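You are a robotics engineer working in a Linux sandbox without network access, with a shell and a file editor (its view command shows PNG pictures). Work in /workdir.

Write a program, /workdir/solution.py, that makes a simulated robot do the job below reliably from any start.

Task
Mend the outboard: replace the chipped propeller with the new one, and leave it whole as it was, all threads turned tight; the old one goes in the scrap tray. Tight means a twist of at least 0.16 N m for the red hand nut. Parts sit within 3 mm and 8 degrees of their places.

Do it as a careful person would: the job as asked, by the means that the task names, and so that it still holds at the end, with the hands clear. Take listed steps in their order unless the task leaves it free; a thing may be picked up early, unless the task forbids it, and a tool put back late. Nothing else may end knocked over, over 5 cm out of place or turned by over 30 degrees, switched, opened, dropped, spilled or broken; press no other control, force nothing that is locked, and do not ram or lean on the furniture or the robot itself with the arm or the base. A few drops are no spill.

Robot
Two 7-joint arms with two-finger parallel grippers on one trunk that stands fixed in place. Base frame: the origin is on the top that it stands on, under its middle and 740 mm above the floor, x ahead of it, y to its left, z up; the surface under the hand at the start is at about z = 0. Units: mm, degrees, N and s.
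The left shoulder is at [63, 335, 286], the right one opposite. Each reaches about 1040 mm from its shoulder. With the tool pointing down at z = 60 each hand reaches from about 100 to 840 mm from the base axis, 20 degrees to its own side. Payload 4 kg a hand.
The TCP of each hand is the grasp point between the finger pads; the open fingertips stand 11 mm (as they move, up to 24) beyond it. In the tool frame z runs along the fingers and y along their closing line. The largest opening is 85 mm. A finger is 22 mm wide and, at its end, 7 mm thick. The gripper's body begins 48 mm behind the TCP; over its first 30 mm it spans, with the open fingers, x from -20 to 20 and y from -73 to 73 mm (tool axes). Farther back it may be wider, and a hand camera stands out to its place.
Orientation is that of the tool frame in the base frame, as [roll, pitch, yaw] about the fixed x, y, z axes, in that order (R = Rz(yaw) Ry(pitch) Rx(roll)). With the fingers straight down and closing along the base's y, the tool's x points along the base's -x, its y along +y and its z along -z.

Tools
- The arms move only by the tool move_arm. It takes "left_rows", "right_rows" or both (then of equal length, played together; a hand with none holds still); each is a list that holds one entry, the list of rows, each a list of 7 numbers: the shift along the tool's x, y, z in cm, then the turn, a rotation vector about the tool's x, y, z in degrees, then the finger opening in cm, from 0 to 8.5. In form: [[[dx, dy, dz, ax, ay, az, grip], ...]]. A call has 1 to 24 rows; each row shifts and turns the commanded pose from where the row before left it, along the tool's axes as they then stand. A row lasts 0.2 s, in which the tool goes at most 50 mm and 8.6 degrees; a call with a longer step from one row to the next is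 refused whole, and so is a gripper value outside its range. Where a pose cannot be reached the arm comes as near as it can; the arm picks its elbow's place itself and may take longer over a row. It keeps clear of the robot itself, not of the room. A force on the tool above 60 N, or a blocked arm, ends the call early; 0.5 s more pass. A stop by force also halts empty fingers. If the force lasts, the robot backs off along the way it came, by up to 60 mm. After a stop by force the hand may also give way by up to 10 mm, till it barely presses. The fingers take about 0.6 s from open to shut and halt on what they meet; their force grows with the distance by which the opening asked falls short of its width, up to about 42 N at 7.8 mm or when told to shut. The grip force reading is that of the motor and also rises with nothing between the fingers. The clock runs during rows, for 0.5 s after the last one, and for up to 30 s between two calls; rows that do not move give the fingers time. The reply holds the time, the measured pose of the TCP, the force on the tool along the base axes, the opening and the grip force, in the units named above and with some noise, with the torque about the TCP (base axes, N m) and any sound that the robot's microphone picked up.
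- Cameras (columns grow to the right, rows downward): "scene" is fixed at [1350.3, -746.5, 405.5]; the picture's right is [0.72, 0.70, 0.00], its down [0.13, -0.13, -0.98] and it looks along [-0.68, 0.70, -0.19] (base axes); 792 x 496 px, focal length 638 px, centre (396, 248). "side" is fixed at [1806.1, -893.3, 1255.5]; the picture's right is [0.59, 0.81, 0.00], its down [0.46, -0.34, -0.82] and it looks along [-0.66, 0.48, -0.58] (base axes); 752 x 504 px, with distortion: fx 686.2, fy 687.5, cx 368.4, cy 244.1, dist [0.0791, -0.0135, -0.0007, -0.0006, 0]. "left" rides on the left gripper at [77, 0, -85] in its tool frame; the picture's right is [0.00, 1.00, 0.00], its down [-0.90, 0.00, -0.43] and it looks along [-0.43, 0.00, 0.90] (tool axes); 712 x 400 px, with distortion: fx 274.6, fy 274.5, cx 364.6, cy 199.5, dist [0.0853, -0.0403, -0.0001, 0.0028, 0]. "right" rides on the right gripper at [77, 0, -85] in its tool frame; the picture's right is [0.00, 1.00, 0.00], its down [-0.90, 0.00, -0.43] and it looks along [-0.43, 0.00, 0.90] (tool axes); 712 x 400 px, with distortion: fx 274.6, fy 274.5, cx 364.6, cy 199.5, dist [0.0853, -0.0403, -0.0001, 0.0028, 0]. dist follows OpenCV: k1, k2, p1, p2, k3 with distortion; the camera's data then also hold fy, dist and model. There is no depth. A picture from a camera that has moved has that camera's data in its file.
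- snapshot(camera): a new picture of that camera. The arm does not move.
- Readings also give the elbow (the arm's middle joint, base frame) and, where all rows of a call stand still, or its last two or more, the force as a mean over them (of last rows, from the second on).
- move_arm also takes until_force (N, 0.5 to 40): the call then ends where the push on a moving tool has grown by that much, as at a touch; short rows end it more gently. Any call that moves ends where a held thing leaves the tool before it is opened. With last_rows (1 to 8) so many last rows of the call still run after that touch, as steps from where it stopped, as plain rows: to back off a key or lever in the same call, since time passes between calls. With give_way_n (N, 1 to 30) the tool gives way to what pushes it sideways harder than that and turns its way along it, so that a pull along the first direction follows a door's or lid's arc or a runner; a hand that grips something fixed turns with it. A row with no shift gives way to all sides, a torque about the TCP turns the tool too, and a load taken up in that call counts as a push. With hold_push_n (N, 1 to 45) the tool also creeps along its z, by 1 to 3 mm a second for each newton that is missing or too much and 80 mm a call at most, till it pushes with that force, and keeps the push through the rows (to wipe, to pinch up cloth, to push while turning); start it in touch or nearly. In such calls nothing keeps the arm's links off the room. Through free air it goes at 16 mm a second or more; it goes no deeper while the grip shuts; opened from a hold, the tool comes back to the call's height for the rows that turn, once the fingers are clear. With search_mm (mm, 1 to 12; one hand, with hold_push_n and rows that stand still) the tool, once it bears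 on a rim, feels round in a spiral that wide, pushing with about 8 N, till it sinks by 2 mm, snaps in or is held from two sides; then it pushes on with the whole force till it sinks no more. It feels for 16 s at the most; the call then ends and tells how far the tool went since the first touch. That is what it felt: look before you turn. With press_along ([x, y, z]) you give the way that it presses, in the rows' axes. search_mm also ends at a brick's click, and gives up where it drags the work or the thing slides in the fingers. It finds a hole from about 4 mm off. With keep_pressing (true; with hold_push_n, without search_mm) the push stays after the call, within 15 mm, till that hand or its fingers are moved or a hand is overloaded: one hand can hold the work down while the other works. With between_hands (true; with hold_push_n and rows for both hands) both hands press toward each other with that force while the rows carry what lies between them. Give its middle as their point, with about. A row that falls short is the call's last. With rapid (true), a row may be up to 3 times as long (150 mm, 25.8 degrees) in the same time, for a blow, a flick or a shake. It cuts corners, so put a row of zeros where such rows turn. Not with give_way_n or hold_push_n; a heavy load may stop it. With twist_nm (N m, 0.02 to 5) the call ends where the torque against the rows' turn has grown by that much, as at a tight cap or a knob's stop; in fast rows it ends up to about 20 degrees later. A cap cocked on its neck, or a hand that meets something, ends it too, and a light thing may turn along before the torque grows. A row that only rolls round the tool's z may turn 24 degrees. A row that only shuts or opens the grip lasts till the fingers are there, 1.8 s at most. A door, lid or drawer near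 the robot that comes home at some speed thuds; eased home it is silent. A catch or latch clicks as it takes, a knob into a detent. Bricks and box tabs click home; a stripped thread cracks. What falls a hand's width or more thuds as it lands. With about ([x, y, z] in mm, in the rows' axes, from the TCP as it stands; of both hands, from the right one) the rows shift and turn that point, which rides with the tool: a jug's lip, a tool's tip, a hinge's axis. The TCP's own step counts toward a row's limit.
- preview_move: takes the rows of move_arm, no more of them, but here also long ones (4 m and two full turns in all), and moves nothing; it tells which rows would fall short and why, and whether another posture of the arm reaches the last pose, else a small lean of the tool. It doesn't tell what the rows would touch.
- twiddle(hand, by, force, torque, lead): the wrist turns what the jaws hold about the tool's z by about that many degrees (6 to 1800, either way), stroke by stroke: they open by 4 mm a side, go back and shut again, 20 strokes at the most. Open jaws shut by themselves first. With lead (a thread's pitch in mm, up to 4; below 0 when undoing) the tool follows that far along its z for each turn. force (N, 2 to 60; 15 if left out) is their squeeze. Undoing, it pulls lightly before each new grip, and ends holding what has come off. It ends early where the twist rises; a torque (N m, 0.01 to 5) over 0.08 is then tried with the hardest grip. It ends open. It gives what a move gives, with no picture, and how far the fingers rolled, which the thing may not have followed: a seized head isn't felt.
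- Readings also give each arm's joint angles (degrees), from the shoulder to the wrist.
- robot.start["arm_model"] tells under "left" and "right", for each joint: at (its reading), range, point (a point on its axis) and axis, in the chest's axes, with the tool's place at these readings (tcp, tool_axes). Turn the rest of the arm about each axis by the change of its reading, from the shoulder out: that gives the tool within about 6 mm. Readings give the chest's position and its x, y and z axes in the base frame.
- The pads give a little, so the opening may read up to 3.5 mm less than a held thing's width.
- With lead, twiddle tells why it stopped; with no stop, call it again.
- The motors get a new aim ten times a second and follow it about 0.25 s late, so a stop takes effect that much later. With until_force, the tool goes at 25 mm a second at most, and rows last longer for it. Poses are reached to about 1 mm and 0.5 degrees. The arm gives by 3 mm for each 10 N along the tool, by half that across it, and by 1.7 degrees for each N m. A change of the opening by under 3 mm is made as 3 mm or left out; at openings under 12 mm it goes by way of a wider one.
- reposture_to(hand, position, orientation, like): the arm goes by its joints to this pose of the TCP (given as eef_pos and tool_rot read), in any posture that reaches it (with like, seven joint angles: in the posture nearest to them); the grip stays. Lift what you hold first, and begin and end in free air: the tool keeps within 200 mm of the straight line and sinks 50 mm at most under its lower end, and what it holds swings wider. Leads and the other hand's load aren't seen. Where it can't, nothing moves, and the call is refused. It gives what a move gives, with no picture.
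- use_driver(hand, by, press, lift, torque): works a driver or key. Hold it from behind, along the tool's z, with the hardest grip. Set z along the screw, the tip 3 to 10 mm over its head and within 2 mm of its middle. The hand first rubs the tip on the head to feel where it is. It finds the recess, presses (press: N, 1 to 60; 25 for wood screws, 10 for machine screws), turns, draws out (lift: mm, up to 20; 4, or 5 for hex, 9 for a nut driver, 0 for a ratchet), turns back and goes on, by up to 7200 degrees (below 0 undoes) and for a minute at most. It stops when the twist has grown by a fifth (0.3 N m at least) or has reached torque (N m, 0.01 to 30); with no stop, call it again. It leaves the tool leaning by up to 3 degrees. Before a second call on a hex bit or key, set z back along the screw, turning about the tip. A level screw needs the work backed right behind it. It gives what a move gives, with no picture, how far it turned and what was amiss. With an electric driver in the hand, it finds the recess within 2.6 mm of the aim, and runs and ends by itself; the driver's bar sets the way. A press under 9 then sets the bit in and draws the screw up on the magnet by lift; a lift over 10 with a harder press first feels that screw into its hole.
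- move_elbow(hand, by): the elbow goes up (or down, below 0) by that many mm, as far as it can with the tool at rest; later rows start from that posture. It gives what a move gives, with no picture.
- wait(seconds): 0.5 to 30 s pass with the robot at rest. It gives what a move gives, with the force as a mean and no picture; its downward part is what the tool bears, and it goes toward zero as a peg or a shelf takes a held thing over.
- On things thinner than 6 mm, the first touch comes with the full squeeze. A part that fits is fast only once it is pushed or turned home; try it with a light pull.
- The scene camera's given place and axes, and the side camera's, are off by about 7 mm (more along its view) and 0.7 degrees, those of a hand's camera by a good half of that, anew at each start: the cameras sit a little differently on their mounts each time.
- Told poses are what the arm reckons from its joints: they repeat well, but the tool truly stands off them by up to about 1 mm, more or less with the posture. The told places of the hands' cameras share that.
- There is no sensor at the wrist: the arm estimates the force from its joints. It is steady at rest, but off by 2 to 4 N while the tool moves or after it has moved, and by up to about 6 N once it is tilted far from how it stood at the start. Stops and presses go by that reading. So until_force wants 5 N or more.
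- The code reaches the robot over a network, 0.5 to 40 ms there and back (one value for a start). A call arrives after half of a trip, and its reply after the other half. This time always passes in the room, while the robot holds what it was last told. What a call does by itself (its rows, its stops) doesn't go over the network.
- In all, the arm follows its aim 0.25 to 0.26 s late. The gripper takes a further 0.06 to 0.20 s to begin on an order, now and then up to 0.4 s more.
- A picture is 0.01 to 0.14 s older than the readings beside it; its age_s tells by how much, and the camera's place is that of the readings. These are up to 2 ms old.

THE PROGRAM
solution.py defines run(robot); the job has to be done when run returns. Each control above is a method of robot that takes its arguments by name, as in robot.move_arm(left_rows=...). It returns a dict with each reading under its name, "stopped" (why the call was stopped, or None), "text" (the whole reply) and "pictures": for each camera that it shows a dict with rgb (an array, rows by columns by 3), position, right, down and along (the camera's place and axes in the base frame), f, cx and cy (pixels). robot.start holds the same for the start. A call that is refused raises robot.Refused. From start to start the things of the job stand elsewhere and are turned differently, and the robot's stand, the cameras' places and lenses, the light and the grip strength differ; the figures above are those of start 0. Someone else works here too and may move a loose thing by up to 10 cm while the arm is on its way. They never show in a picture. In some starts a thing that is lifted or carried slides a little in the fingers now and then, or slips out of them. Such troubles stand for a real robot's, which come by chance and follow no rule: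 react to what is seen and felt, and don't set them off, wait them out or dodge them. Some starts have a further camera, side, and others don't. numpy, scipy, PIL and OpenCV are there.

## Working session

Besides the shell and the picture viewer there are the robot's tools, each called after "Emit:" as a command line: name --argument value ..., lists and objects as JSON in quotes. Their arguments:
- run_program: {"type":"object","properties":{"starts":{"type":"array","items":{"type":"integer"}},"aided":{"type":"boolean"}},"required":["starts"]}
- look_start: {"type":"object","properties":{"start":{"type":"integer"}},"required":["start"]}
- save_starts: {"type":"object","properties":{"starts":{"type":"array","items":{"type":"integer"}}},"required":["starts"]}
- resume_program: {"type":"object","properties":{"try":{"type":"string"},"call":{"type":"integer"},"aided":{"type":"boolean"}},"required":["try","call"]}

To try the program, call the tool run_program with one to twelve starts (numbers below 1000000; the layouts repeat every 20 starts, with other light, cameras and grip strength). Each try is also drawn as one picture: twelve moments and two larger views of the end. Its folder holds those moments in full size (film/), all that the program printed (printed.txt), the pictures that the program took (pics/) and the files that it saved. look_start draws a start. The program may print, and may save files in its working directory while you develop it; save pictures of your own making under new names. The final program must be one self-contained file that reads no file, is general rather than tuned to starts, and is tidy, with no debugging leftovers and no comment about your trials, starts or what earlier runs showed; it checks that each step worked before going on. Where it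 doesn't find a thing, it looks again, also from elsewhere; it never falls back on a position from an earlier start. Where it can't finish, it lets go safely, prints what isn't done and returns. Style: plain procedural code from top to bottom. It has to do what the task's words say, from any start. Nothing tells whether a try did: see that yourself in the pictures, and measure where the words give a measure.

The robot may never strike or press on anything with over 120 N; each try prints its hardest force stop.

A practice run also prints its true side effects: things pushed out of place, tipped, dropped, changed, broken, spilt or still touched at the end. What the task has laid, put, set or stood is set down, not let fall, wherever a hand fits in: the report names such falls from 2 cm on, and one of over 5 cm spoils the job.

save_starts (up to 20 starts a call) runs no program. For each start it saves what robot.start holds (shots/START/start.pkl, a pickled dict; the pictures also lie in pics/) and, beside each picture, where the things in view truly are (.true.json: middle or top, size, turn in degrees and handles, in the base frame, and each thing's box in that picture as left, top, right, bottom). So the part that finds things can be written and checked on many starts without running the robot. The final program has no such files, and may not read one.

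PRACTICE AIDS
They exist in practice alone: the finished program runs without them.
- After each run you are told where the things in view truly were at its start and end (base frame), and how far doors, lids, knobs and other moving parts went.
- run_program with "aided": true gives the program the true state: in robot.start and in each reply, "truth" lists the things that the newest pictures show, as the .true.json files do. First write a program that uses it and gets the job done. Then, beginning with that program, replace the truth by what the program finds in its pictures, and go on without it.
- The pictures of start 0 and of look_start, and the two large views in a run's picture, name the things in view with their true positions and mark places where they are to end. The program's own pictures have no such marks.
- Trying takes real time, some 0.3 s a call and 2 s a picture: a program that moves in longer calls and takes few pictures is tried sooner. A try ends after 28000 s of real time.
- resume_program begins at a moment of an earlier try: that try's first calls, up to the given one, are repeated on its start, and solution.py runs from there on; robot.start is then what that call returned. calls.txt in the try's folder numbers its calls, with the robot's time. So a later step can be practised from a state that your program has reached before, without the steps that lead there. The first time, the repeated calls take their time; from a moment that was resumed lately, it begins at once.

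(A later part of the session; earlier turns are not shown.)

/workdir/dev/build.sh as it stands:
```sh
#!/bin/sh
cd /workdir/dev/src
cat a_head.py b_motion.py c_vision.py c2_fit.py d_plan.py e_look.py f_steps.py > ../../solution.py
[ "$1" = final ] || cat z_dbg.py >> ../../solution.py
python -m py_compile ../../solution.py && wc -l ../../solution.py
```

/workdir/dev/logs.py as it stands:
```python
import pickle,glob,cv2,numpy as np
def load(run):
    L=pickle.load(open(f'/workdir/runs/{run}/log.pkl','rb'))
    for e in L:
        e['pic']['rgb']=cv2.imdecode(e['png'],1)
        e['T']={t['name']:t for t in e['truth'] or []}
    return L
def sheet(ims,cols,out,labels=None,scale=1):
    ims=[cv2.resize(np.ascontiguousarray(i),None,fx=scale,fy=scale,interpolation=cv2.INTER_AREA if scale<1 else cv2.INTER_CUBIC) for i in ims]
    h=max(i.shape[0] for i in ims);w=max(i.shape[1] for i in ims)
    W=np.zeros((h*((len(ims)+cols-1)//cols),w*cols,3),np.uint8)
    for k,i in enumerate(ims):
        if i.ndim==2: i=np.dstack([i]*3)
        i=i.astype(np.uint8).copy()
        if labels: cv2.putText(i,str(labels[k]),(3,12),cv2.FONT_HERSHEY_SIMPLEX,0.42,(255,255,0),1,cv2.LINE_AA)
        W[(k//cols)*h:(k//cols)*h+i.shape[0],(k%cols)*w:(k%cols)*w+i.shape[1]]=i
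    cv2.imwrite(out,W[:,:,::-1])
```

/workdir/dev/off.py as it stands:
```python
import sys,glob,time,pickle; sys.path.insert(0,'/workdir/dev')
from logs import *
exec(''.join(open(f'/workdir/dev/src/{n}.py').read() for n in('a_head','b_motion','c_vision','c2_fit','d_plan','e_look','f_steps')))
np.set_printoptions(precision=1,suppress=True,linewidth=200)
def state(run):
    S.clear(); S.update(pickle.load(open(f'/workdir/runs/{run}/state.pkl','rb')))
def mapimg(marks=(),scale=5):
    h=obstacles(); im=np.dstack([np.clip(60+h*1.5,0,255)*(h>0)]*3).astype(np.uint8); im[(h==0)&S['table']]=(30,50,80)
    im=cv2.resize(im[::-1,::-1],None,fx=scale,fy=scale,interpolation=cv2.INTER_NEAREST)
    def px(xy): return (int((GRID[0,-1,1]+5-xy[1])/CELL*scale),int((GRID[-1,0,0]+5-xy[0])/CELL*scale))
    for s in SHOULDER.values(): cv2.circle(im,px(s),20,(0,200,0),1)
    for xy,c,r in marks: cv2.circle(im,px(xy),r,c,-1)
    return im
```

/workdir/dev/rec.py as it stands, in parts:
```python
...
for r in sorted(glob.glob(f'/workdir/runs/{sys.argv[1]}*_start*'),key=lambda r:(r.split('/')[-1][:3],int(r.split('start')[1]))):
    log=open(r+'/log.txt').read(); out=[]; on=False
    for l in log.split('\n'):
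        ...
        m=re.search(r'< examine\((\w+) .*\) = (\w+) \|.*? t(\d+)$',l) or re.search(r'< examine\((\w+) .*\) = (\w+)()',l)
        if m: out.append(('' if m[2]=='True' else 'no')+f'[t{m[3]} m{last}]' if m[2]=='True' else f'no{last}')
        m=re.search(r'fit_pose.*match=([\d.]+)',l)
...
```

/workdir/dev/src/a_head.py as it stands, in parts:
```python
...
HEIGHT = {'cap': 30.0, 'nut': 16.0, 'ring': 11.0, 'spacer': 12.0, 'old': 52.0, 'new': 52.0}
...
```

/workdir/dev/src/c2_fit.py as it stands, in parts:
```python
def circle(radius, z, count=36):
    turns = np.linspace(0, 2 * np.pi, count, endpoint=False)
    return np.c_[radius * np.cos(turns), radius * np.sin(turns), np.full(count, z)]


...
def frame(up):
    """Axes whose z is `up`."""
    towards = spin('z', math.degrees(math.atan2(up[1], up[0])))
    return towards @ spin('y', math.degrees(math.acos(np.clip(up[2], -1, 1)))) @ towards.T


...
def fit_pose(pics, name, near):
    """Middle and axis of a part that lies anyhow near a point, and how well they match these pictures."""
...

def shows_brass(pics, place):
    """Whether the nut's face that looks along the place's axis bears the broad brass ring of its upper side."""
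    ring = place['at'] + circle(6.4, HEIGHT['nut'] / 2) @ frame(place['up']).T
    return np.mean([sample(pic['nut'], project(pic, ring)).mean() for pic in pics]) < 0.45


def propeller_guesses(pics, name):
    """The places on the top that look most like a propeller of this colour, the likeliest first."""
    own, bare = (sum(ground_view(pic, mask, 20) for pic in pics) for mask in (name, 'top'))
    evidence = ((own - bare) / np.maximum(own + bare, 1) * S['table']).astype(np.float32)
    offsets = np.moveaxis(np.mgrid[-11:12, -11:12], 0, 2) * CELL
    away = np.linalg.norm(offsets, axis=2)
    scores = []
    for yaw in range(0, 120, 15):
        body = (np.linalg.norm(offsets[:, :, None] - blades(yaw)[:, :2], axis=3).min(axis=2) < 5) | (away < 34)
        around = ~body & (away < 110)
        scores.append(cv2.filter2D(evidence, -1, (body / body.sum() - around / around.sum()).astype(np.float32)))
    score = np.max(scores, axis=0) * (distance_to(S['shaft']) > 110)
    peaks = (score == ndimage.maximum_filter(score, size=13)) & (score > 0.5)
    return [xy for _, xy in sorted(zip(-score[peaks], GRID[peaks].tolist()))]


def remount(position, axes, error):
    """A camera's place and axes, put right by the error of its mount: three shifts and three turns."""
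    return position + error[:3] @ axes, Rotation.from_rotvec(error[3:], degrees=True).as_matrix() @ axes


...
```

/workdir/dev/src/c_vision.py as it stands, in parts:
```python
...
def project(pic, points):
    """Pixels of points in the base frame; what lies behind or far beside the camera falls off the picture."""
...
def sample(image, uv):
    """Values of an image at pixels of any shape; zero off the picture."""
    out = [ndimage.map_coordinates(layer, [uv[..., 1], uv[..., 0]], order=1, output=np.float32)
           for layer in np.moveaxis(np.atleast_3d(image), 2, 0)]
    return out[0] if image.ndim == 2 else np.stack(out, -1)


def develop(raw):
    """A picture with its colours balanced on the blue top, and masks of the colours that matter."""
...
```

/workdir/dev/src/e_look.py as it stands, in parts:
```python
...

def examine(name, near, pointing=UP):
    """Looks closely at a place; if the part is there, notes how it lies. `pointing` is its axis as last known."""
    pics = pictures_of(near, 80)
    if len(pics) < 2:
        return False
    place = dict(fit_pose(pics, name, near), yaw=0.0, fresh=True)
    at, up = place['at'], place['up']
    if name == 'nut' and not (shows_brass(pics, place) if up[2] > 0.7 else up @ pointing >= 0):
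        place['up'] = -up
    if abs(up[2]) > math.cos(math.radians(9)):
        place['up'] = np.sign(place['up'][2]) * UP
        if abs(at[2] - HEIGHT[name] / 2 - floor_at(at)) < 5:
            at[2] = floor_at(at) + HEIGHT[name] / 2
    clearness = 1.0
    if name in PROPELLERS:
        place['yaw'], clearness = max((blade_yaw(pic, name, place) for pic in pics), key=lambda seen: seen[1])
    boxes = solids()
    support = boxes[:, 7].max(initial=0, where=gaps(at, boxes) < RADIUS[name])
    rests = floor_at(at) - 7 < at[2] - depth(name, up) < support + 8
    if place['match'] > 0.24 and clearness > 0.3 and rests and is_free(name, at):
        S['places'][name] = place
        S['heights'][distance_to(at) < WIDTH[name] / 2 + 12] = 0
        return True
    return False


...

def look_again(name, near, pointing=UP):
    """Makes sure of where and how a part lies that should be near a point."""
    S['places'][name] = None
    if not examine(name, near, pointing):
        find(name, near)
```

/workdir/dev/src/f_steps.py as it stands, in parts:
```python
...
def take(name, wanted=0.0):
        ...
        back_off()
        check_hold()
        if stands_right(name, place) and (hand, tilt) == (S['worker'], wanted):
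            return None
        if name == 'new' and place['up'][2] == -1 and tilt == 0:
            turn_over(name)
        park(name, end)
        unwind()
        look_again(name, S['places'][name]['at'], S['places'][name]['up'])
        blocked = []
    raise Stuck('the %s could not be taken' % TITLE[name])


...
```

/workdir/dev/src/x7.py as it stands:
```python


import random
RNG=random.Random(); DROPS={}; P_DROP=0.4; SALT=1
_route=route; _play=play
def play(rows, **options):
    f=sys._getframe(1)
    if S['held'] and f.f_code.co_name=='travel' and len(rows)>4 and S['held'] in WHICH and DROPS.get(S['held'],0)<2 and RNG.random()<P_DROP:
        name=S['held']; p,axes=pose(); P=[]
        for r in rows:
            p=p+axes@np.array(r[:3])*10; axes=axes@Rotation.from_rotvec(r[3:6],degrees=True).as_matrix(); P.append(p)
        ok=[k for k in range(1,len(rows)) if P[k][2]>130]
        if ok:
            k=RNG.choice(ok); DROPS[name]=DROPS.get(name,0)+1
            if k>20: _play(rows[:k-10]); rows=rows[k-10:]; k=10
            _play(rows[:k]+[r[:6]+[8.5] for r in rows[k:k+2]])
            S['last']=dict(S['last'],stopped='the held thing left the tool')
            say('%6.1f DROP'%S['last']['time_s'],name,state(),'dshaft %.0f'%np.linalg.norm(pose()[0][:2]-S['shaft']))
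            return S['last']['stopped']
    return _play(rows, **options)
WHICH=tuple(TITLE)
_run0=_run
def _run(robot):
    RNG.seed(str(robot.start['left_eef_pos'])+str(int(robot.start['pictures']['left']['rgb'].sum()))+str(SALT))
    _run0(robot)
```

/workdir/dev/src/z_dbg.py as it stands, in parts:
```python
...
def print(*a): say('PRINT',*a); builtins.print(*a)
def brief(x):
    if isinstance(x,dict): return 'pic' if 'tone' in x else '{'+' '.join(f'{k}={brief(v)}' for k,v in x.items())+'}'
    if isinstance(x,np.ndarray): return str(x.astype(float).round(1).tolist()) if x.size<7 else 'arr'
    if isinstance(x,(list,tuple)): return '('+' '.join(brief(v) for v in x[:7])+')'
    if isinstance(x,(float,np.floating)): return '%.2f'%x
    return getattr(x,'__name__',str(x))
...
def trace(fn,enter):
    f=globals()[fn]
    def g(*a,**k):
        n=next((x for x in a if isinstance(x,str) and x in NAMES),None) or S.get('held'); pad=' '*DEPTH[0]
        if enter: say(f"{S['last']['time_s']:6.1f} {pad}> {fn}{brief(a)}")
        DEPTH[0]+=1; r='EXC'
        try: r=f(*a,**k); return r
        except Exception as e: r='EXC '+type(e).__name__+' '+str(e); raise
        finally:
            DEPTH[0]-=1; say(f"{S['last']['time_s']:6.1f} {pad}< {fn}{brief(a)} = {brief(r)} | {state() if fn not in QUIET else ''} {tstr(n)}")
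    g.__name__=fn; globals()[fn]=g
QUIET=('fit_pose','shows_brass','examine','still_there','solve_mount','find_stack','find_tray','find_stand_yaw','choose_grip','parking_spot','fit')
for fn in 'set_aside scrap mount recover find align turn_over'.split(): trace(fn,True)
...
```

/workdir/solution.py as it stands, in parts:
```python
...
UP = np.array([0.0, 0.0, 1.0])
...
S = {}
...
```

View /workdir/dev/m.png

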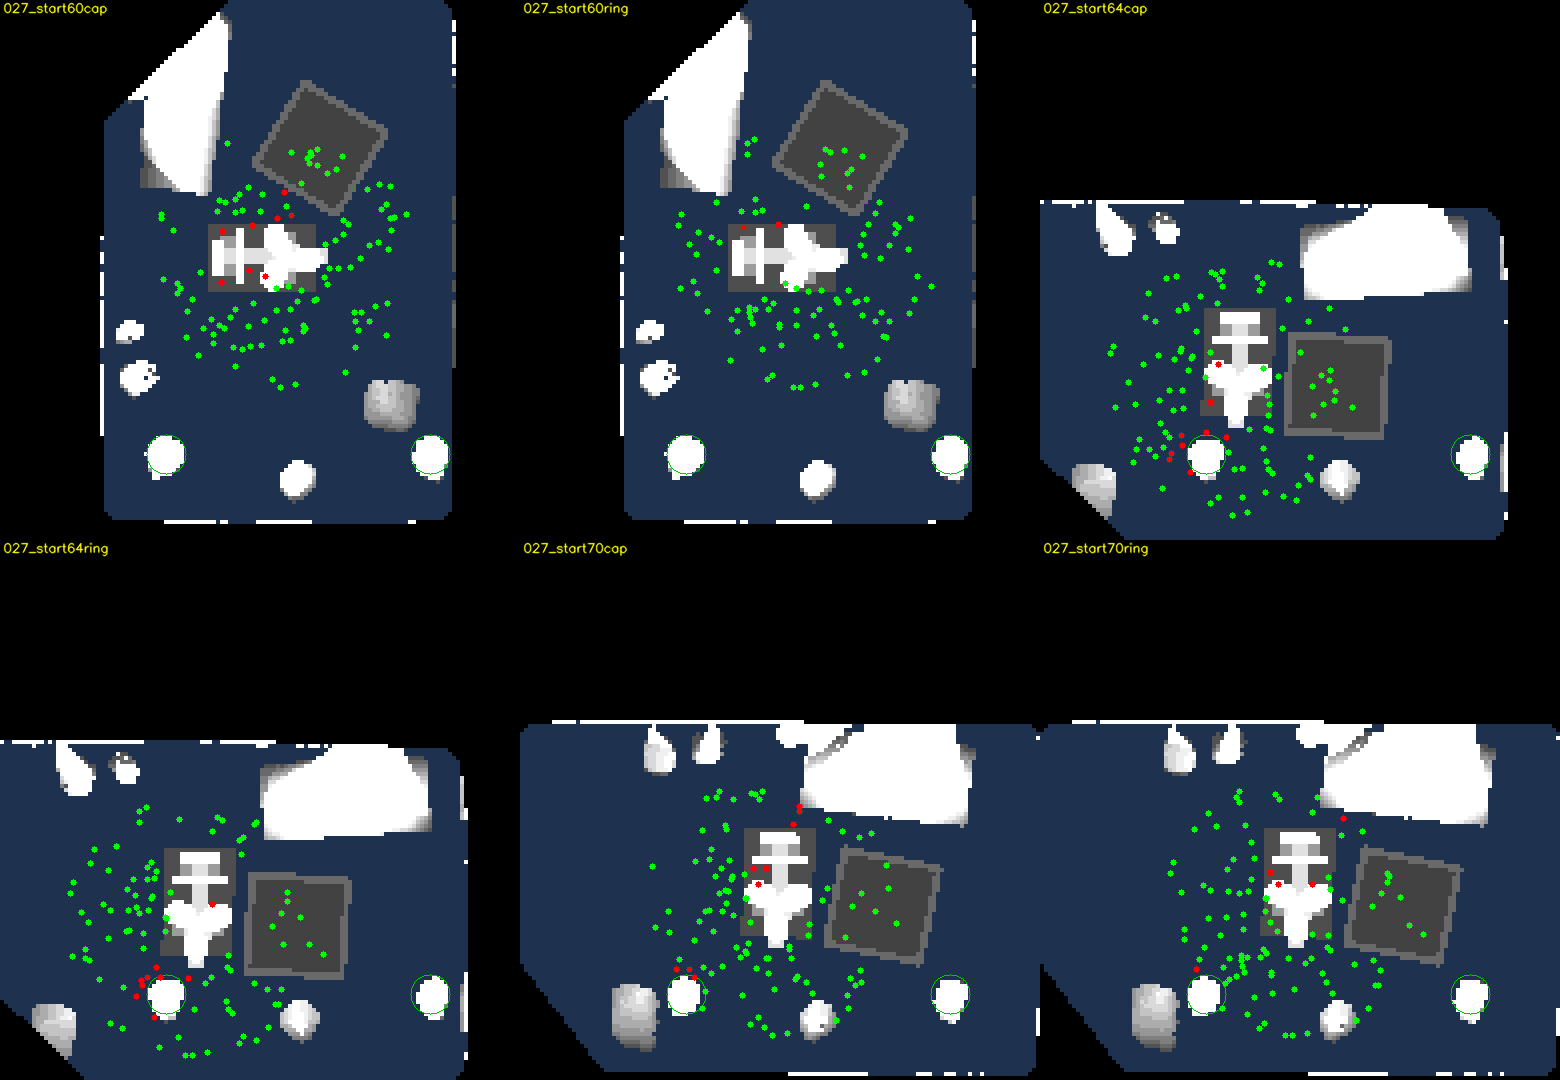

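```bash
cd /workdir; cat > dev/t19.py <<'EOF'
exec(open('/workdir/dev/off.py').read())
import re,json
def brass_side(pics, place):
    out=[]
    for pic in pics:
        sight = pic['position'] - place['at']
        facing = sight @ place['up'] / np.linalg.norm(sight)
        ring = place['at'] + circle(6.2, np.sign(facing) * HEIGHT['nut'] / 2) @ frame(place['up']).T
        out.append((round(facing,2),round(float(sample(pic['nut'], project(pic, ring)).mean()),2)))
    return out, round(sum(f*(0.5-m) for f,m in out),2)
ims=[]
for r in sys.argv[1:]:
    L=load(r); log=open(f'runs/{r}/log.txt').read().split('\n')
    for k,l in enumerate(log):
        m=re.search(r'^ *([\d.]+) +< fit_pose\(\(([pic ]+)\) nut (\[.*?\])\).*match=([\d.]+).* t(\d+)$',l)
        if not m or float(m[4])<0.24: continue
        t=float(m[1]); E=[e for e in L if e['t']<=t+0.01][-len(m[2].split()):]
        pics=[]
        for e in E:
            p=develop(e['pic']); p['position'],p['axes']=remount(p['position'],p['axes'],e['mount']); pics.append(p)
        place=fit_pose(pics,'nut',np.array(json.loads(m[3])))
        ex=next(x for x in log[k:] if '< examine' in x)
        print(r,t,'t'+m[5],place['up'],'prior',re.findall(r'\[.*?\]',ex.split('=')[0])[1:],brass_side(pics,place))
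        if m[5]=='90':
            for p in pics:
                u,v=project(p,place['at']); ims.append(cv2.getRectSubPix(p['rgb'],(80,80),(float(u),float(v))))
sheet(ims,9,'dev/m.png',None,2)
EOF
python dev/t19.py 027_start60 027_start70 027_start62
```

```text
027_start60 255.5 t180 [0. 0. 1.] prior [] ([(np.float64(0.84), 0.75), (np.float64(0.99), 0.83), (np.float64(0.91), 0.77)], np.float64(-0.78))
027_start60 314.4 t90 [1. 0. 0.] prior ['[1.0, -0.0, -0.2]'] ([(np.float64(-0.32), 0.93), (np.float64(0.27), 0.16), (np.float64(0.38), 0.1)], np.float64(0.38))
027_start60 359.2 t180 [ 0.1 -0.2  1. ] prior [] ([(np.float64(0.99), 0.95), (np.float64(0.87), 0.09), (np.float64(0.83), 0.14)], np.float64(0.21))
027_start60 400.8 t180 [ 0.1 -0.2  1. ] prior [] ([(np.float64(0.99), 0.95), (np.float64(0.87), 0.11), (np.float64(0.83), 0.12)], np.float64(0.21))
027_start60 457.7 t90 [ 0.8 -0.6  0. ] prior ['[0.8, -0.6, -0.2]'] ([(np.float64(-0.38), 0.81), (np.float64(0.04), 0.97), (np.float64(0.46), 0.02)], np.float64(0.32))
027_start60 511.6 t90 [ 0.7 -0.7 -0. ] prior [] ([(np.float64(0.39), 0.0), (np.float64(-0.1), 0.16), (np.float64(-0.42), 0.74)], np.float64(0.26))
027_start60 559.8 t171 [-0. -0.  1.] prior ['[0.0, 0.0, 1.0]'] ([(np.float64(0.91), 0.87), (np.float64(0.9), 0.13), (np.float64(0.91), 0.2)], np.float64(0.27))
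027_start60 615.6 t90 [ 0.8 -0.6  0. ] prior ['[0.8, -0.6, 0.0]'] ([(np.float64(-0.39), 0.79), (np.float64(0.05), 0.83), (np.float64(0.46), 0.11)], np.float64(0.28))
027_start60 668.9 t0 [0. 0. 1.] prior ['[0.0, 0.0, 1.0]'] ([(np.float64(0.91), 0.0), (np.float64(0.9), 0.0), (np.float64(0.91), 0.0)], np.float64(1.36))
027_start70 267.6 t90 [-1.   0.  -0.1] prior [] ([(np.float64(0.02), 0.99), (np.float64(-0.52), 1.0), (np.float64(-0.01), 1.0)], np.float64(0.26))
027_start70 332.1 t90 [-1.  -0.1  0. ] prior ['[1.0, 0.1, 0.1]'] ([(np.float64(-0.01), 0.96), (np.float64(-0.43), 0.98), (np.float64(0.01), 1.0)], np.float64(0.21))
027_start70 386.2 t171 [-0.1  0.   1. ] prior ['[0.0, 0.0, 1.0]'] ([(np.float64(0.92), 0.97), (np.float64(0.85), 0.29), (np.float64(0.88), 0.79)], np.float64(-0.51))
027_start70 439.3 t90 [ 0.1 -1.   0.1] prior ['[0.1, -1.0, 0.0]'] ([(np.float64(-0.38), 0.92), (np.float64(0.07), 0.68), (np.float64(0.49), 0.01)], np.float64(0.39))
027_start70 495.9 t0 [0. 0. 1.] prior ['[0.0, 0.0, 1.0]'] ([(np.float64(0.91), 0.0), (np.float64(0.9), 0.0), (np.float64(0.9), 0.0)], np.float64(1.36))
027_start70 544.3 t0 [0. 0. 1.] prior [] ([(np.float64(0.9), 0.0), (np.float64(0.9), 0.0), (np.float64(0.9), 0.0)], np.float64(1.35))
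027_start62 262.9 t0 [0. 0. 1.] prior [] ([(np.float64(0.89), 0.0), (np.float64(0.89), 0.0), (np.float64(0.9), 0.0)], np.float64(1.34))
027_start62 311.1 t0 [0. 0. 1.] prior [] ([(np.float64(0.82), 0.0), (np.float64(0.8), 0.0), (np.float64(0.77), 0.0)], np.float64(1.2))
027_start62 361.5 t0 [0. 0. 1.] prior ['[0.0, 0.0, 1.0]'] ([(np.float64(0.89), 0.0), (np.float64(0.9), 0.0), (np.float64(0.89), 0.0)], np.float64(1.34))
```

View /workdir/dev/m.png

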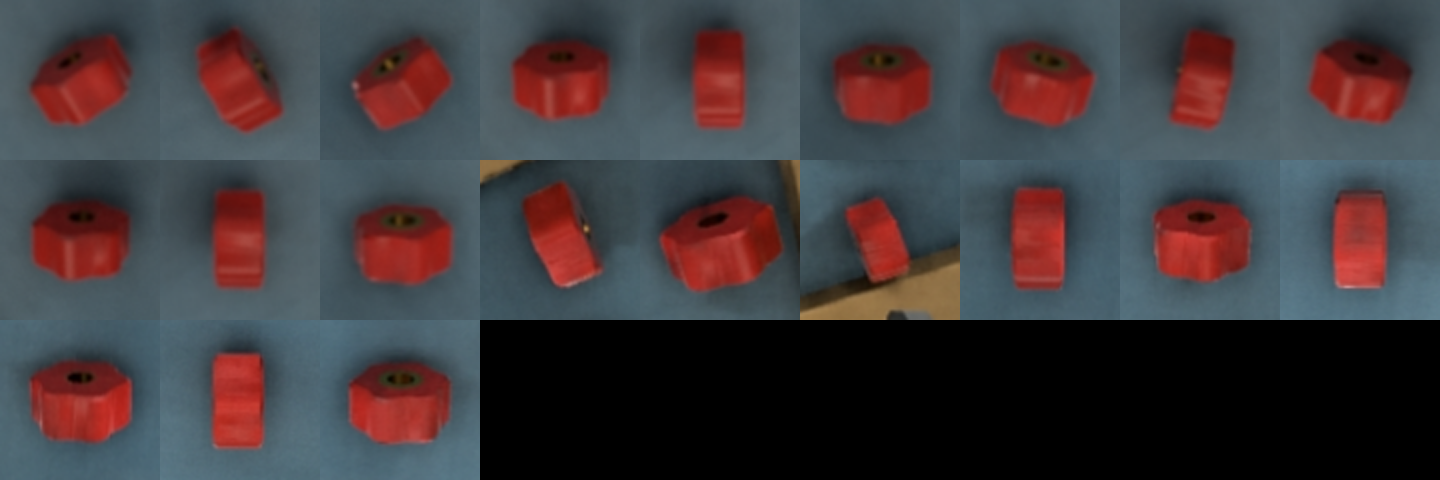

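```bash
cd /workdir; sed -i "s/if m\[5\]=='90':/if m[5]!='90':/; s/print(r,t.*/pass/" dev/t19.py; python dev/t19.py 027_start60 027_start70 027_start62
```

```text
(no output)
```

View /workdir/dev/m.png

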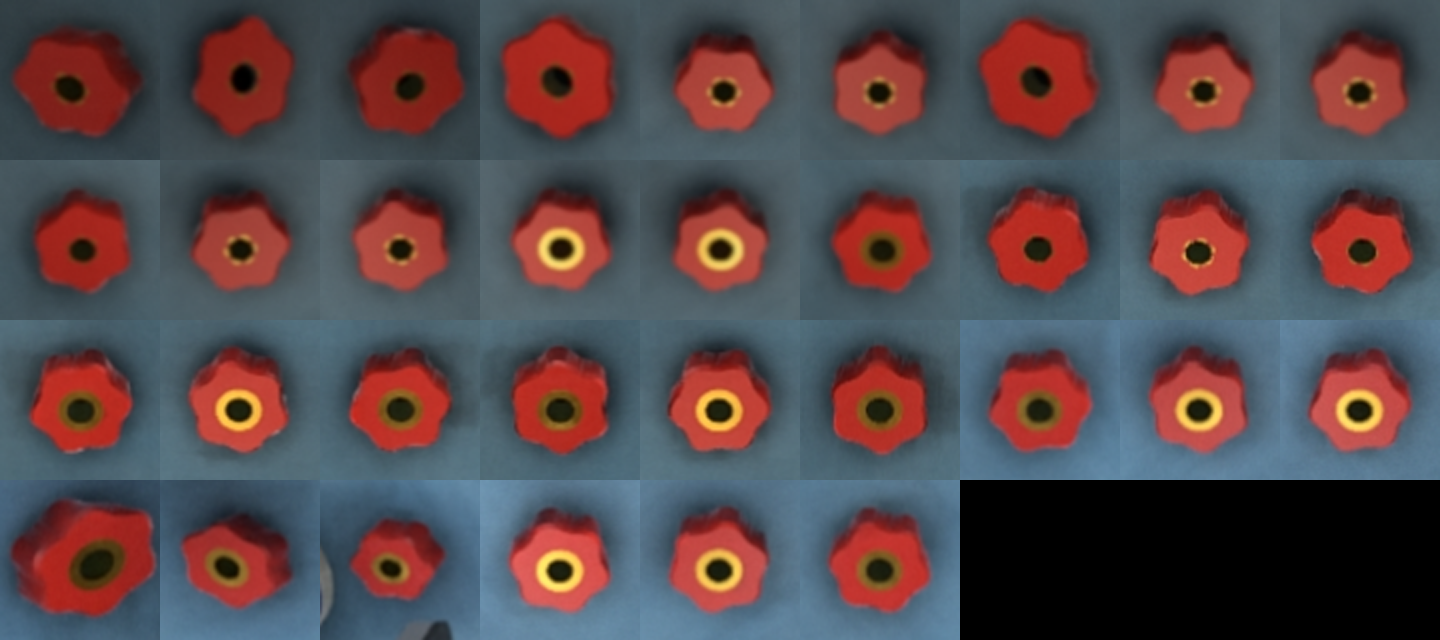

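```bash
cd /workdir; python - <<'EOF'
p='dev/src/c2_fit.py'; s=open(p).read()
a=s.index('def shows_brass('); b=s.index('def propeller_guesses(')
s=s[:a]+'''def brass_side(pics, place):
    """Above zero if the nut's upper side, the one with the broad brass ring, looks along the place's axis."""
    vote = 0.0
    for pic in pics:
        sight = pic['position'] - place['at']
        facing = sight @ place['up'] / np.linalg.norm(sight)
        rings = [circle(radius, np.sign(facing) * HEIGHT['nut'] / 2) @ frame(place['up']).T for radius in (6.5, 11)]
        inner, outer = sample(pic['tone'] @ (1, -1, 0), project(pic, place['at'] + rings)).mean(axis=1)
        vote += facing * (0.7 - inner / max(outer, 0.2))
    return vote


'''+s[b:]
open(p,'w').write(s)
p='dev/src/e_look.py'; s=open(p).read()
s=s.replace("""    if name == 'nut' and not (shows_brass(pics, place) if up[2] > 0.7 else up @ pointing >= 0):
""","""    if name == 'nut' and brass_side(pics, place) + 0.2 * up[:2] @ pointing[:2] < 0:
""")
open(p,'w').write(s)
p='dev/t19.py'; s=open(p).read()
a=s.index('def brass_side'); b=s.index('ims=[]')
s=s[:a]+s[b:]
s=s.replace("        pass","        print(r,t,'t'+m[5],place['up'],[round(float(brass_side([p],place)),2) for p in pics])")
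open(p,'w').write(s)
EOF
sed -i "s/'shows_brass'/'brass_side'/" dev/src/z_dbg.py; python dev/t19.py 027_start60 027_start70 027_start62
```

```text
027_start60 255.5 t180 [0. 0. 1.] [-0.17, -0.23, -0.2]
027_start60 314.4 t90 [1. 0. 0.] [0.08, 0.02, 0.04]
027_start60 359.2 t180 [ 0.1 -0.2  1. ] [-0.25, -0.11, -0.07]
027_start60 400.8 t180 [ 0.1 -0.2  1. ] [-0.25, -0.12, -0.08]
027_start60 457.7 t90 [ 0.8 -0.6  0. ] [0.07, -0.02, 0.09]
027_start60 511.6 t90 [ 0.7 -0.7 -0. ] [0.1, 0.03, 0.08]
027_start60 559.8 t171 [-0. -0.  1.] [-0.2, -0.14, -0.15]
027_start60 615.6 t90 [ 0.8 -0.6  0. ] [0.07, -0.02, 0.06]
027_start60 668.9 t0 [0. 0. 1.] [0.44, 0.44, 0.24]
027_start70 267.6 t90 [-1.   0.  -0.1] [-0.0, 0.23, 0.0]
027_start70 332.1 t90 [-1.  -0.1  0. ] [0.0, 0.09, -0.0]
027_start70 386.2 t171 [-0.1  0.   1. ] [-0.22, -0.15, -0.19]
027_start70 439.3 t90 [ 0.1 -1.   0.1] [0.06, -0.02, 0.14]
027_start70 495.9 t0 [0. 0. 1.] [0.27, 0.34, 0.29]
027_start70 544.3 t0 [0. 0. 1.] [0.29, 0.34, 0.29]
027_start62 262.9 t0 [0. 0. 1.] [0.31, 0.34, 0.37]
027_start62 311.1 t0 [0. 0. 1.] [0.26, 0.25, 0.23]
027_start62 361.5 t0 [0. 0. 1.] [0.41, 0.34, 0.3]
```

```bash
cd /workdir; python - <<'EOF'
p='dev/src/e_look.py'; s=open(p).read()
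s=s.replace(" + 0.2 * up[:2] @ pointing[:2] < 0"," < 0")
s=s.replace('''def examine(name, near, pointing=UP):
    """Looks closely at a place; if the part is there, notes how it lies. `pointing` is its axis as last known."""''','''def examine(name, near):
    """Looks closely at a place; if the part is there, notes how it lies."""''')
s=s.replace("def look_again(name, near, pointing=UP):","def look_again(name, near):").replace("examine(name, near, pointing)","examine(name, near)")
open(p,'w').write(s)
p='dev/src/f_steps.py'; s=open(p).read()
s=s.replace("look_again(name, S['places'][name]['at'], S['places'][name]['up'])","look_again(name, S['places'][name]['at'])")
open(p,'w').write(s)
p='dev/src/z_dbg.py'; s=open(p).read()
s=s.replace("""    def g(*a,**k):
""","""    def g(*a,**k):
        if 'worst' in k: return f(*a,**k)
""")
s=s.replace("""if isinstance(x,dict): return""","""if isinstance(x,tuple) and len(x)==2 and all(isinstance(v,np.ndarray) and v.ndim>1 for v in x): return 'room'
    if isinstance(x,dict): return""")
open(p,'w').write(s)
p='dev/rec.py'; s=open(p).read()
s=s.replace("""        m=re.search(r'< examine\\((\\w+) .*\\) = (\\w+) \\|.*? t(\\d+)$',l)""","""        f=re.search(r'fit_pose.*at=(\\[.*?\\]).*T(\\[.*?\\])',l)
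        if f: err=sum((a-b)**2 for a,b in zip(eval(f[1])[:2],eval(f[2])))**.5
        m=re.search(r'< examine\\((\\w+) .*\\) = (\\w+) \\|.*? t(\\d+)$',l)""")
s=s.replace("""f'[t{m[3]} m{last}]' if m[2]=='True' else f'no{last}')""","""f'[t{m[3]} m{last}'+(f' ERR{err:.0f}' if err>7 else '')+']' if m[2]=='True' else f'no{last}'+('!' if err<12 else ''))""")
s=s.replace("out=[]; on=False","out=[]; err=0")
open(p,'w').write(s)
EOF
sh dev/build.sh; cat dev/src/x7.py >> solution.py
```

```text
1462 ../../solution.py
```

Emit:
run_program --starts '[60,61,64,67,71,74,75,78]' --aided true

```text
start 60: the program ran to its end; ended at 694 s after 308 calls; force stops 0; side effects: none; picture: runs/029_start60/film.png
truly, at the start (base frame, mm): new propeller middle [406.0, -156.0, 26.0], turned 26.0 degrees; brass spacer middle [550.0, 30.0, 176.0], turned 0.0 degrees; zinc anode ring middle [550.0, 30.0, 188.0], turned 0.0 degrees; red hand nut middle [550.0, 30.0, 201.0], turned 0.0 degrees; black cone cap middle [550.0, 30.0, 225.0], turned 0.0 degrees; chipped propeller middle [554.0, 16.0, 144.0], turned 0.0 degrees; scrap tray top [825.0, -54.0, 4.0], turned -31.0 degrees; gear oil bottle middle [370.0, 410.0, 96.0], turned 0.0 degrees; peg basket middle [190.0, -230.0, 20.0], turned -9.0 degrees
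truly, at the end (base frame, mm): new propeller middle [406.0, -156.0, 26.0], turned 26.0 degrees; brass spacer middle [551.0, 30.0, 176.0], turned 0.0 degrees; zinc anode ring middle [551.0, 30.0, 188.0], turned 0.0 degrees; red hand nut middle [485.0, 71.0, 149.0], turned -21.0 degrees; black cone cap middle [359.0, -29.0, 15.0], turned -60.0 degrees; chipped propeller middle [554.0, 16.0, 144.0], turned 0.0 degrees; scrap tray top [825.0, -54.0, 4.0], turned -31.0 degrees; gear oil bottle middle [370.0, 410.0, 96.0], turned 0.0 degrees; marine grease tub middle [250.0, 390.0, 40.0], turned 0.0 degrees
Stopped: the hand nut was not found
Not done: take off the hand nut; take off the anode ring; take off the spacer; scrap the chipped propeller; put on the new propeller; put on the spacer; put on the anode ring; align the new propeller; screw on the hand nut; press on the cone cap

start 61: the program ran to its end; ended at 545 s after 256 calls; force stops 0; side effects: none; picture: runs/029_start61/film.png
truly, at the start (base frame, mm): new propeller middle [501.0, 402.0, 26.0], turned 45.0 degrees; brass spacer middle [330.0, 150.0, 176.0], turned -90.0 degrees; zinc anode ring middle [330.0, 150.0, 188.0], turned -90.0 degrees; red hand nut middle [330.0, 150.0, 201.0], turned -90.0 degrees; black cone cap middle [330.0, 150.0, 225.0], turned -90.0 degrees; chipped propeller middle [316.0, 146.0, 144.0], turned -90.0 degrees; scrap tray top [300.0, -108.0, 4.0], turned -83.0 degrees; leaflet middle [649.0, -117.0, 133.0], turned -88.0 degrees; scrap tray middle [300.0, -108.0, 15.0], turned -83.0 degrees
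truly, at the end (base frame, mm): new propeller middle [500.0, 402.0, 26.0], turned 42.0 degrees; brass spacer middle [331.0, 150.0, 176.0], turned -85.0 degrees; zinc anode ring middle [452.0, 379.0, 6.0], turned -73.0 degrees; red hand nut middle [453.0, 302.0, 8.0], turned -19.0 degrees; black cone cap middle [353.0, 339.0, 15.0], turned 97.0 degrees; chipped propeller middle [317.0, 145.0, 144.0], turned -86.0 degrees; scrap tray top [300.0, -108.0, 4.0], turned -83.0 degrees
Stopped: no hand gets at the anode ring
Not done: take off the anode ring; take off the spacer; scrap the chipped propeller; put on the new propeller; put on the spacer; put on the anode ring; align the new propeller; screw on the hand nut; press on the cone cap

start 64: the program ran to its end; ended at 590 s after 273 calls; force stops 0; side effects: none; picture: runs/029_start64/film.png
truly, at the start (base frame, mm): new propeller middle [247.0, 571.0, 26.0], turned -144.0 degrees; brass spacer middle [230.0, 250.0, 176.0], turned -90.0 degrees; zinc anode ring middle [230.0, 250.0, 188.0], turned -90.0 degrees; red hand nut middle [230.0, 250.0, 201.0], turned -90.0 degrees; black cone cap middle [230.0, 250.0, 225.0], turned -90.0 degrees; chipped propeller middle [216.0, 246.0, 144.0], turned -90.0 degrees; scrap tray top [231.0, 9.0, 4.0], turned -94.0 degrees; leaflet middle [545.0, -116.0, 133.0], turned -86.0 degrees; gear oil bottle middle [610.0, 430.0, 96.0], turned -90.0 degrees
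truly, at the end (base frame, mm): new propeller middle [247.0, 571.0, 26.0], turned -144.0 degrees; brass spacer middle [230.0, 250.0, 176.0], turned -89.0 degrees; zinc anode ring middle [230.0, 250.0, 188.0], turned -89.0 degrees; red hand nut middle [290.0, 289.0, 22.0], turned 126.0 degrees; black cone cap middle [320.0, 461.0, 15.0], turned -170.0 degrees; chipped propeller middle [216.0, 246.0, 144.0], turned -89.0 degrees; scrap tray top [231.0, 9.0, 4.0], turned -94.0 degrees
Stopped: the hand did not get through to [-150.  300.  260.]
Not done: take off the hand nut; take off the anode ring; take off the spacer; scrap the chipped propeller; put on the new propeller; put on the spacer; put on the anode ring; align the new propeller; screw on the hand nut; press on the cone cap

start 67: the program ran to its end; ended at 991 s after 489 calls; force stops 0; side effects: prop anode was dropped, not set down; prop worn was dropped, not set down; prop spacer was dropped, not set down; picture: runs/029_start67/film.png
truly, at the start (base frame, mm): new propeller middle [405.0, -59.0, 26.0], turned -166.0 degrees; brass spacer middle [600.0, -20.0, 176.0], turned 0.0 degrees; zinc anode ring middle [600.0, -20.0, 188.0], turned 0.0 degrees; red hand nut middle [600.0, -20.0, 201.0], turned 0.0 degrees; black cone cap middle [600.0, -20.0, 225.0], turned 0.0 degrees; chipped propeller middle [604.0, -34.0, 144.0], turned 0.0 degrees; scrap tray top [880.0, -99.0, 4.0], turned 20.0 degrees; gear oil bottle middle [420.0, 360.0, 96.0], turned 0.0 degrees; marine grease tub middle [300.0, 340.0, 40.0], turned 0.0 degrees
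truly, at the end (base frame, mm): new propeller middle [611.0, -10.0, 144.0], turned 119.0 degrees; brass spacer middle [600.0, -21.0, 176.0], turned -3.0 degrees; zinc anode ring middle [600.0, -20.0, 188.0], turned 62.0 degrees; red hand nut middle [600.0, -20.0, 201.0], turned -91.0 degrees; black cone cap middle [600.0, -20.0, 225.0], turned 33.0 degrees; chipped propeller middle [876.0, -110.0, 30.0], turned -59.0 degrees; scrap tray top [889.0, -100.0, 4.0], turned 21.0 degrees; gear oil bottle middle [420.0, 360.0, 96.0], turned 0.0 degrees; marine grease tub middle [300.0, 340.0, 40.0], turned 0.0 degrees
The outboard is mended.

start 71: the program ran to its end; ended at 1156 s after 496 calls; force stops 0; side effects: none; picture: runs/029_start71/film.png
truly, at the start (base frame, mm): new propeller middle [228.0, 7.0, 26.0], turned -61.0 degrees; brass spacer middle [600.0, -20.0, 176.0], turned 0.0 degrees; zinc anode ring middle [600.0, -20.0, 188.0], turned 0.0 degrees; red hand nut middle [600.0, -20.0, 201.0], turned 0.0 degrees; black cone cap middle [600.0, -20.0, 225.0], turned 0.0 degrees; chipped propeller middle [604.0, -34.0, 144.0], turned 0.0 degrees; scrap tray top [934.0, -86.0, 4.0], turned 33.0 degrees; gear oil bottle middle [420.0, 360.0, 96.0], turned 0.0 degrees; peg basket middle [240.0, -280.0, 20.0], turned -9.0 degrees; marine grease tub middle [300.0, 340.0, 40.0], turned 0.0 degrees
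truly, at the end (base frame, mm): new propeller middle [228.0, 7.0, 26.0], turned -61.0 degrees; brass spacer middle [706.0, -236.0, 15.0], turned 30.0 degrees; zinc anode ring middle [380.0, 31.0, 6.0], turned 162.0 degrees; red hand nut middle [472.0, -190.0, 8.0], turned 154.0 degrees; black cone cap middle [431.0, -109.0, 15.0], turned 100.0 degrees; chipped propeller middle [605.0, -33.0, 144.0], turned 3.0 degrees; scrap tray top [934.0, -86.0, 4.0], turned 33.0 degrees; gear oil bottle middle [420.0, 360.0, 96.0], turned 0.0 degrees; marine grease tub middle [300.0, 340.0, 40.0], turned 0.0 degrees
Stopped: no hand gets at the spacer
Not done: take off the spacer; scrap the chipped propeller; put on the new propeller; put on the spacer; put on the anode ring; align the new propeller; screw on the hand nut; press on the cone cap

start 74: the program ran to its end; ended at 855 s after 439 calls; force stops 0; side effects: none; picture: runs/029_start74/film.png
truly, at the start (base frame, mm): new propeller middle [308.0, 479.0, 26.0], turned -96.0 degrees; brass spacer middle [330.0, 250.0, 176.0], turned -90.0 degrees; zinc anode ring middle [330.0, 250.0, 188.0], turned -90.0 degrees; red hand nut middle [330.0, 250.0, 201.0], turned -90.0 degrees; black cone cap middle [330.0, 250.0, 225.0], turned -90.0 degrees; chipped propeller middle [316.0, 246.0, 144.0], turned -90.0 degrees; scrap tray top [254.0, -75.0, 4.0], turned -112.0 degrees; leaflet middle [559.0, -127.0, 133.0], turned -89.0 degrees; scrap tray middle [254.0, -75.0, 15.0], turned -112.0 degrees
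truly, at the end (base frame, mm): new propeller middle [334.0, 263.0, 144.0], turned 150.0 degrees; brass spacer middle [331.0, 250.0, 176.0], turned -59.0 degrees; zinc anode ring middle [330.0, 249.0, 188.0], turned -159.0 degrees; red hand nut middle [330.0, 250.0, 201.0], turned 150.0 degrees; black cone cap middle [330.0, 250.0, 225.0], turned -86.0 degrees; chipped propeller middle [240.0, -90.0, 30.0], turned -79.0 degrees; scrap tray top [251.0, -84.0, 4.0], turned -113.0 degrees
The outboard is mended.

start 75: the program ran to its end; ended at 1218 s after 608 calls; force stops 0; side effects: none; picture: runs/029_start75/film.png
truly, at the start (base frame, mm): new propeller middle [501.0, -190.0, 26.0], turned -87.0 degrees; brass spacer middle [550.0, 30.0, 176.0], turned 0.0 degrees; zinc anode ring middle [550.0, 30.0, 188.0], turned 0.0 degrees; red hand nut middle [550.0, 30.0, 201.0], turned 0.0 degrees; black cone cap middle [550.0, 30.0, 225.0], turned 0.0 degrees; chipped propeller middle [554.0, 16.0, 144.0], turned 0.0 degrees; scrap tray top [843.0, -23.0, 4.0], turned 19.0 degrees; peg basket middle [190.0, -230.0, 20.0], turned -9.0 degrees
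truly, at the end (base frame, mm): new propeller middle [537.0, 33.0, 144.0], turned -121.0 degrees; brass spacer middle [549.0, 30.0, 176.0], turned 0.0 degrees; zinc anode ring middle [551.0, 30.0, 188.0], turned 65.0 degrees; red hand nut middle [550.0, 30.0, 201.0], turned 5.0 degrees; black cone cap middle [550.0, 30.0, 225.0], turned -125.0 degrees; chipped propeller middle [843.0, -36.0, 30.0], turned -24.0 degrees; scrap tray top [843.0, -23.0, 4.0], turned 19.0 degrees; gear oil bottle middle [370.0, 410.0, 96.0], turned 0.0 degrees; marine grease tub middle [250.0, 390.0, 40.0], turned 0.0 degrees
The outboard is mended.

start 78: the program ran to its end; ended at 979 s after 408 calls; force stops 0; side effects: none; picture: runs/029_start78/film.png
truly, at the start (base frame, mm): new propeller middle [367.0, 462.0, 26.0], turned 84.0 degrees; brass spacer middle [330.0, 150.0, 176.0], turned -90.0 degrees; zinc anode ring middle [330.0, 150.0, 188.0], turned -90.0 degrees; red hand nut middle [330.0, 150.0, 201.0], turned -90.0 degrees; black cone cap middle [330.0, 150.0, 225.0], turned -90.0 degrees; chipped propeller middle [316.0, 146.0, 144.0], turned -90.0 degrees; scrap tray top [275.0, -122.0, 4.0], turned -110.0 degrees; leaflet middle [610.0, -197.0, 133.0], turned -99.0 degrees
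truly, at the end (base frame, mm): new propeller middle [362.0, 472.0, 26.0], turned 124.0 degrees; brass spacer middle [383.0, 422.0, 6.0], turned 12.0 degrees; zinc anode ring middle [511.0, 349.0, 6.0], turned -43.0 degrees; red hand nut middle [351.0, 310.0, 8.0], turned -78.0 degrees; black cone cap middle [420.0, 359.0, 15.0], turned 135.0 degrees; chipped propeller middle [316.0, 146.0, 144.0], turned -90.0 degrees; scrap tray top [275.0, -122.0, 4.0], turned -110.0 degrees
Stopped: the hand did not get through to [-130.  102.   95.]
Not done: take off the spacer; scrap the chipped propeller; put on the new propeller; put on the spacer; put on the anode ring; align the new propeller; screw on the hand nut; press on the cone cap
```

```bash
cd /workdir; python dev/rec.py 029
```

```text
029_start60 FAIL [t0 m.45] 
    229.5 drop nut d78: no.00 no.00 no.00! no.00 no.00 no.00 no.00 no.00 no.00 no.00 
   !! PRINT Stopped: the hand nut was not found
029_start61 FAIL [t0 m.48] 
     97.4 drop cap d191: [t0 m.50] grip(cap l -25>-25) [t0 m.45] 
    197.7 drop cap d192: [t0 m.48] 
    369.4 drop nut d192: [t0 m.50] 
    440.8 drop ring d78: no.00 no.21 [t180 m.39] 
   !! PRINT Stopped: no hand gets at the anode ring
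029_start64 FAIL [t0 m.49] 
     96.8 drop cap d200: [t0 m.58] 
    264.7 drop nut d57: no.22! no.00 no.00 no.00 no.00 
   !! PRINT Stopped: the hand did not get through to [-150.  300.  260.]
029_start67 OK [t0 m.51] 
    282.2 drop spacer d218: [t0 m.60] 
    356.4 drop old d82: no.36 [t18 m.40] grip(old r 30>11) [t0 m.40] grip(old r 30>30) 
    525.5 drop old d124: [t2 m.43] grip(old r 30>30) 
    673.9 drop ring d111: [t0 m.56] 
    728.6 drop ring d246: [t0 m.56]
029_start71 FAIL [t0 m.52] 
    105.1 drop cap d144: [t108 m.51] [t108 m.53] grip(cap r -45>56) 
    199.4 drop cap d194: [t90 m.46] grip(cap r -45>47) approachFalse [t90 m.46] grip(cap r -25>56) [t0 m.55] 
    473.9 drop nut d213: [t0 m.35 ERR248] grip(nut r -45>45) [t90 m.41] grip(nut r -25>56) 
    573.6 drop nut d220: [t0 m.51] 
    640.1 drop ring d56: [t0 m.51] grip(ring r 50>50) [t0 m.54] 
    782.3 drop spacer d181: [t0 m.50] 
    839.1 drop spacer d231: no.50! no.23 no.17 no.17 no.25 [t90 m.30 ERR421] grip(spacer r -45>47) 
    988.9 recover(spacer): no.20 no.26 no.21 no.20 no.16 [t90 m.31 ERR338] 
   !! PRINT Stopped: no hand gets at the spacer
029_start74 OK [t0 m.50] 
    221.1 drop nut d128: [t0 m.51] grip(nut l -25>-25) 
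    272.8 drop nut d269: [t0 m.52] 
    395.8 drop old d183: [t0 m.47] 
    547.0 drop ring d179: [t0 m.62] approachFalse [t0 m.46]
029_start75 OK [t0 m.44] 
    237.4 drop nut d199: [t0 m.33 ERR180] grip(nut r -25>56) 
    276.4 recover(nut): [t0 m.33 ERR119] grip(nut r -45>45) [t90 m.39] grip(nut r 35>-45) 
    387.6 drop nut d217: [t180 m.34] grip(nut r -45>45) [t90 m.41] grip(nut r 35>-45) [t0 m.50] 
    561.8 drop ring d205: [t0 m.46] 
    614.0 drop ring d216: [t0 m.48 ERR72] 
    737.3 drop new d201: [t0 m.45] 
   1020.0 drop cap d100: [t108 m.37] grip(cap r -45>56) 
   1077.9 drop cap d196: [t108 m.44] grip(cap r -45>56) [t0 m.51]
029_start78 FAIL [t0 m.45] 
     95.0 drop cap d206: [t0 m.46] 
    146.8 drop cap d227: [t90 m.36] grip(cap l 35>-45) [t0 m.47] 
    424.5 drop spacer d84: no.21 no.26 no.17 no.31! [t180 m.27 ERR356] grip(spacer l -45>54) 
    575.3 recover(spacer): no.20 [t180 m.26 ERR356] grip(spacer l -25>-25) 
    643.7 recover(spacer): no.31! no.16 no.14 no.14 no.14 [t180 m.29 ERR353] grip(spacer l -45>54) 
    776.4 recover(spacer): no.22 no.20 no.31! [t180 m.28 ERR355] grip(spacer l -25>-25) 
    905.8 recover(spacer): no.28 no.32! no.32! 
   !! PRINT Stopped: the hand did not get through to [-130.  102.   95.]
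```

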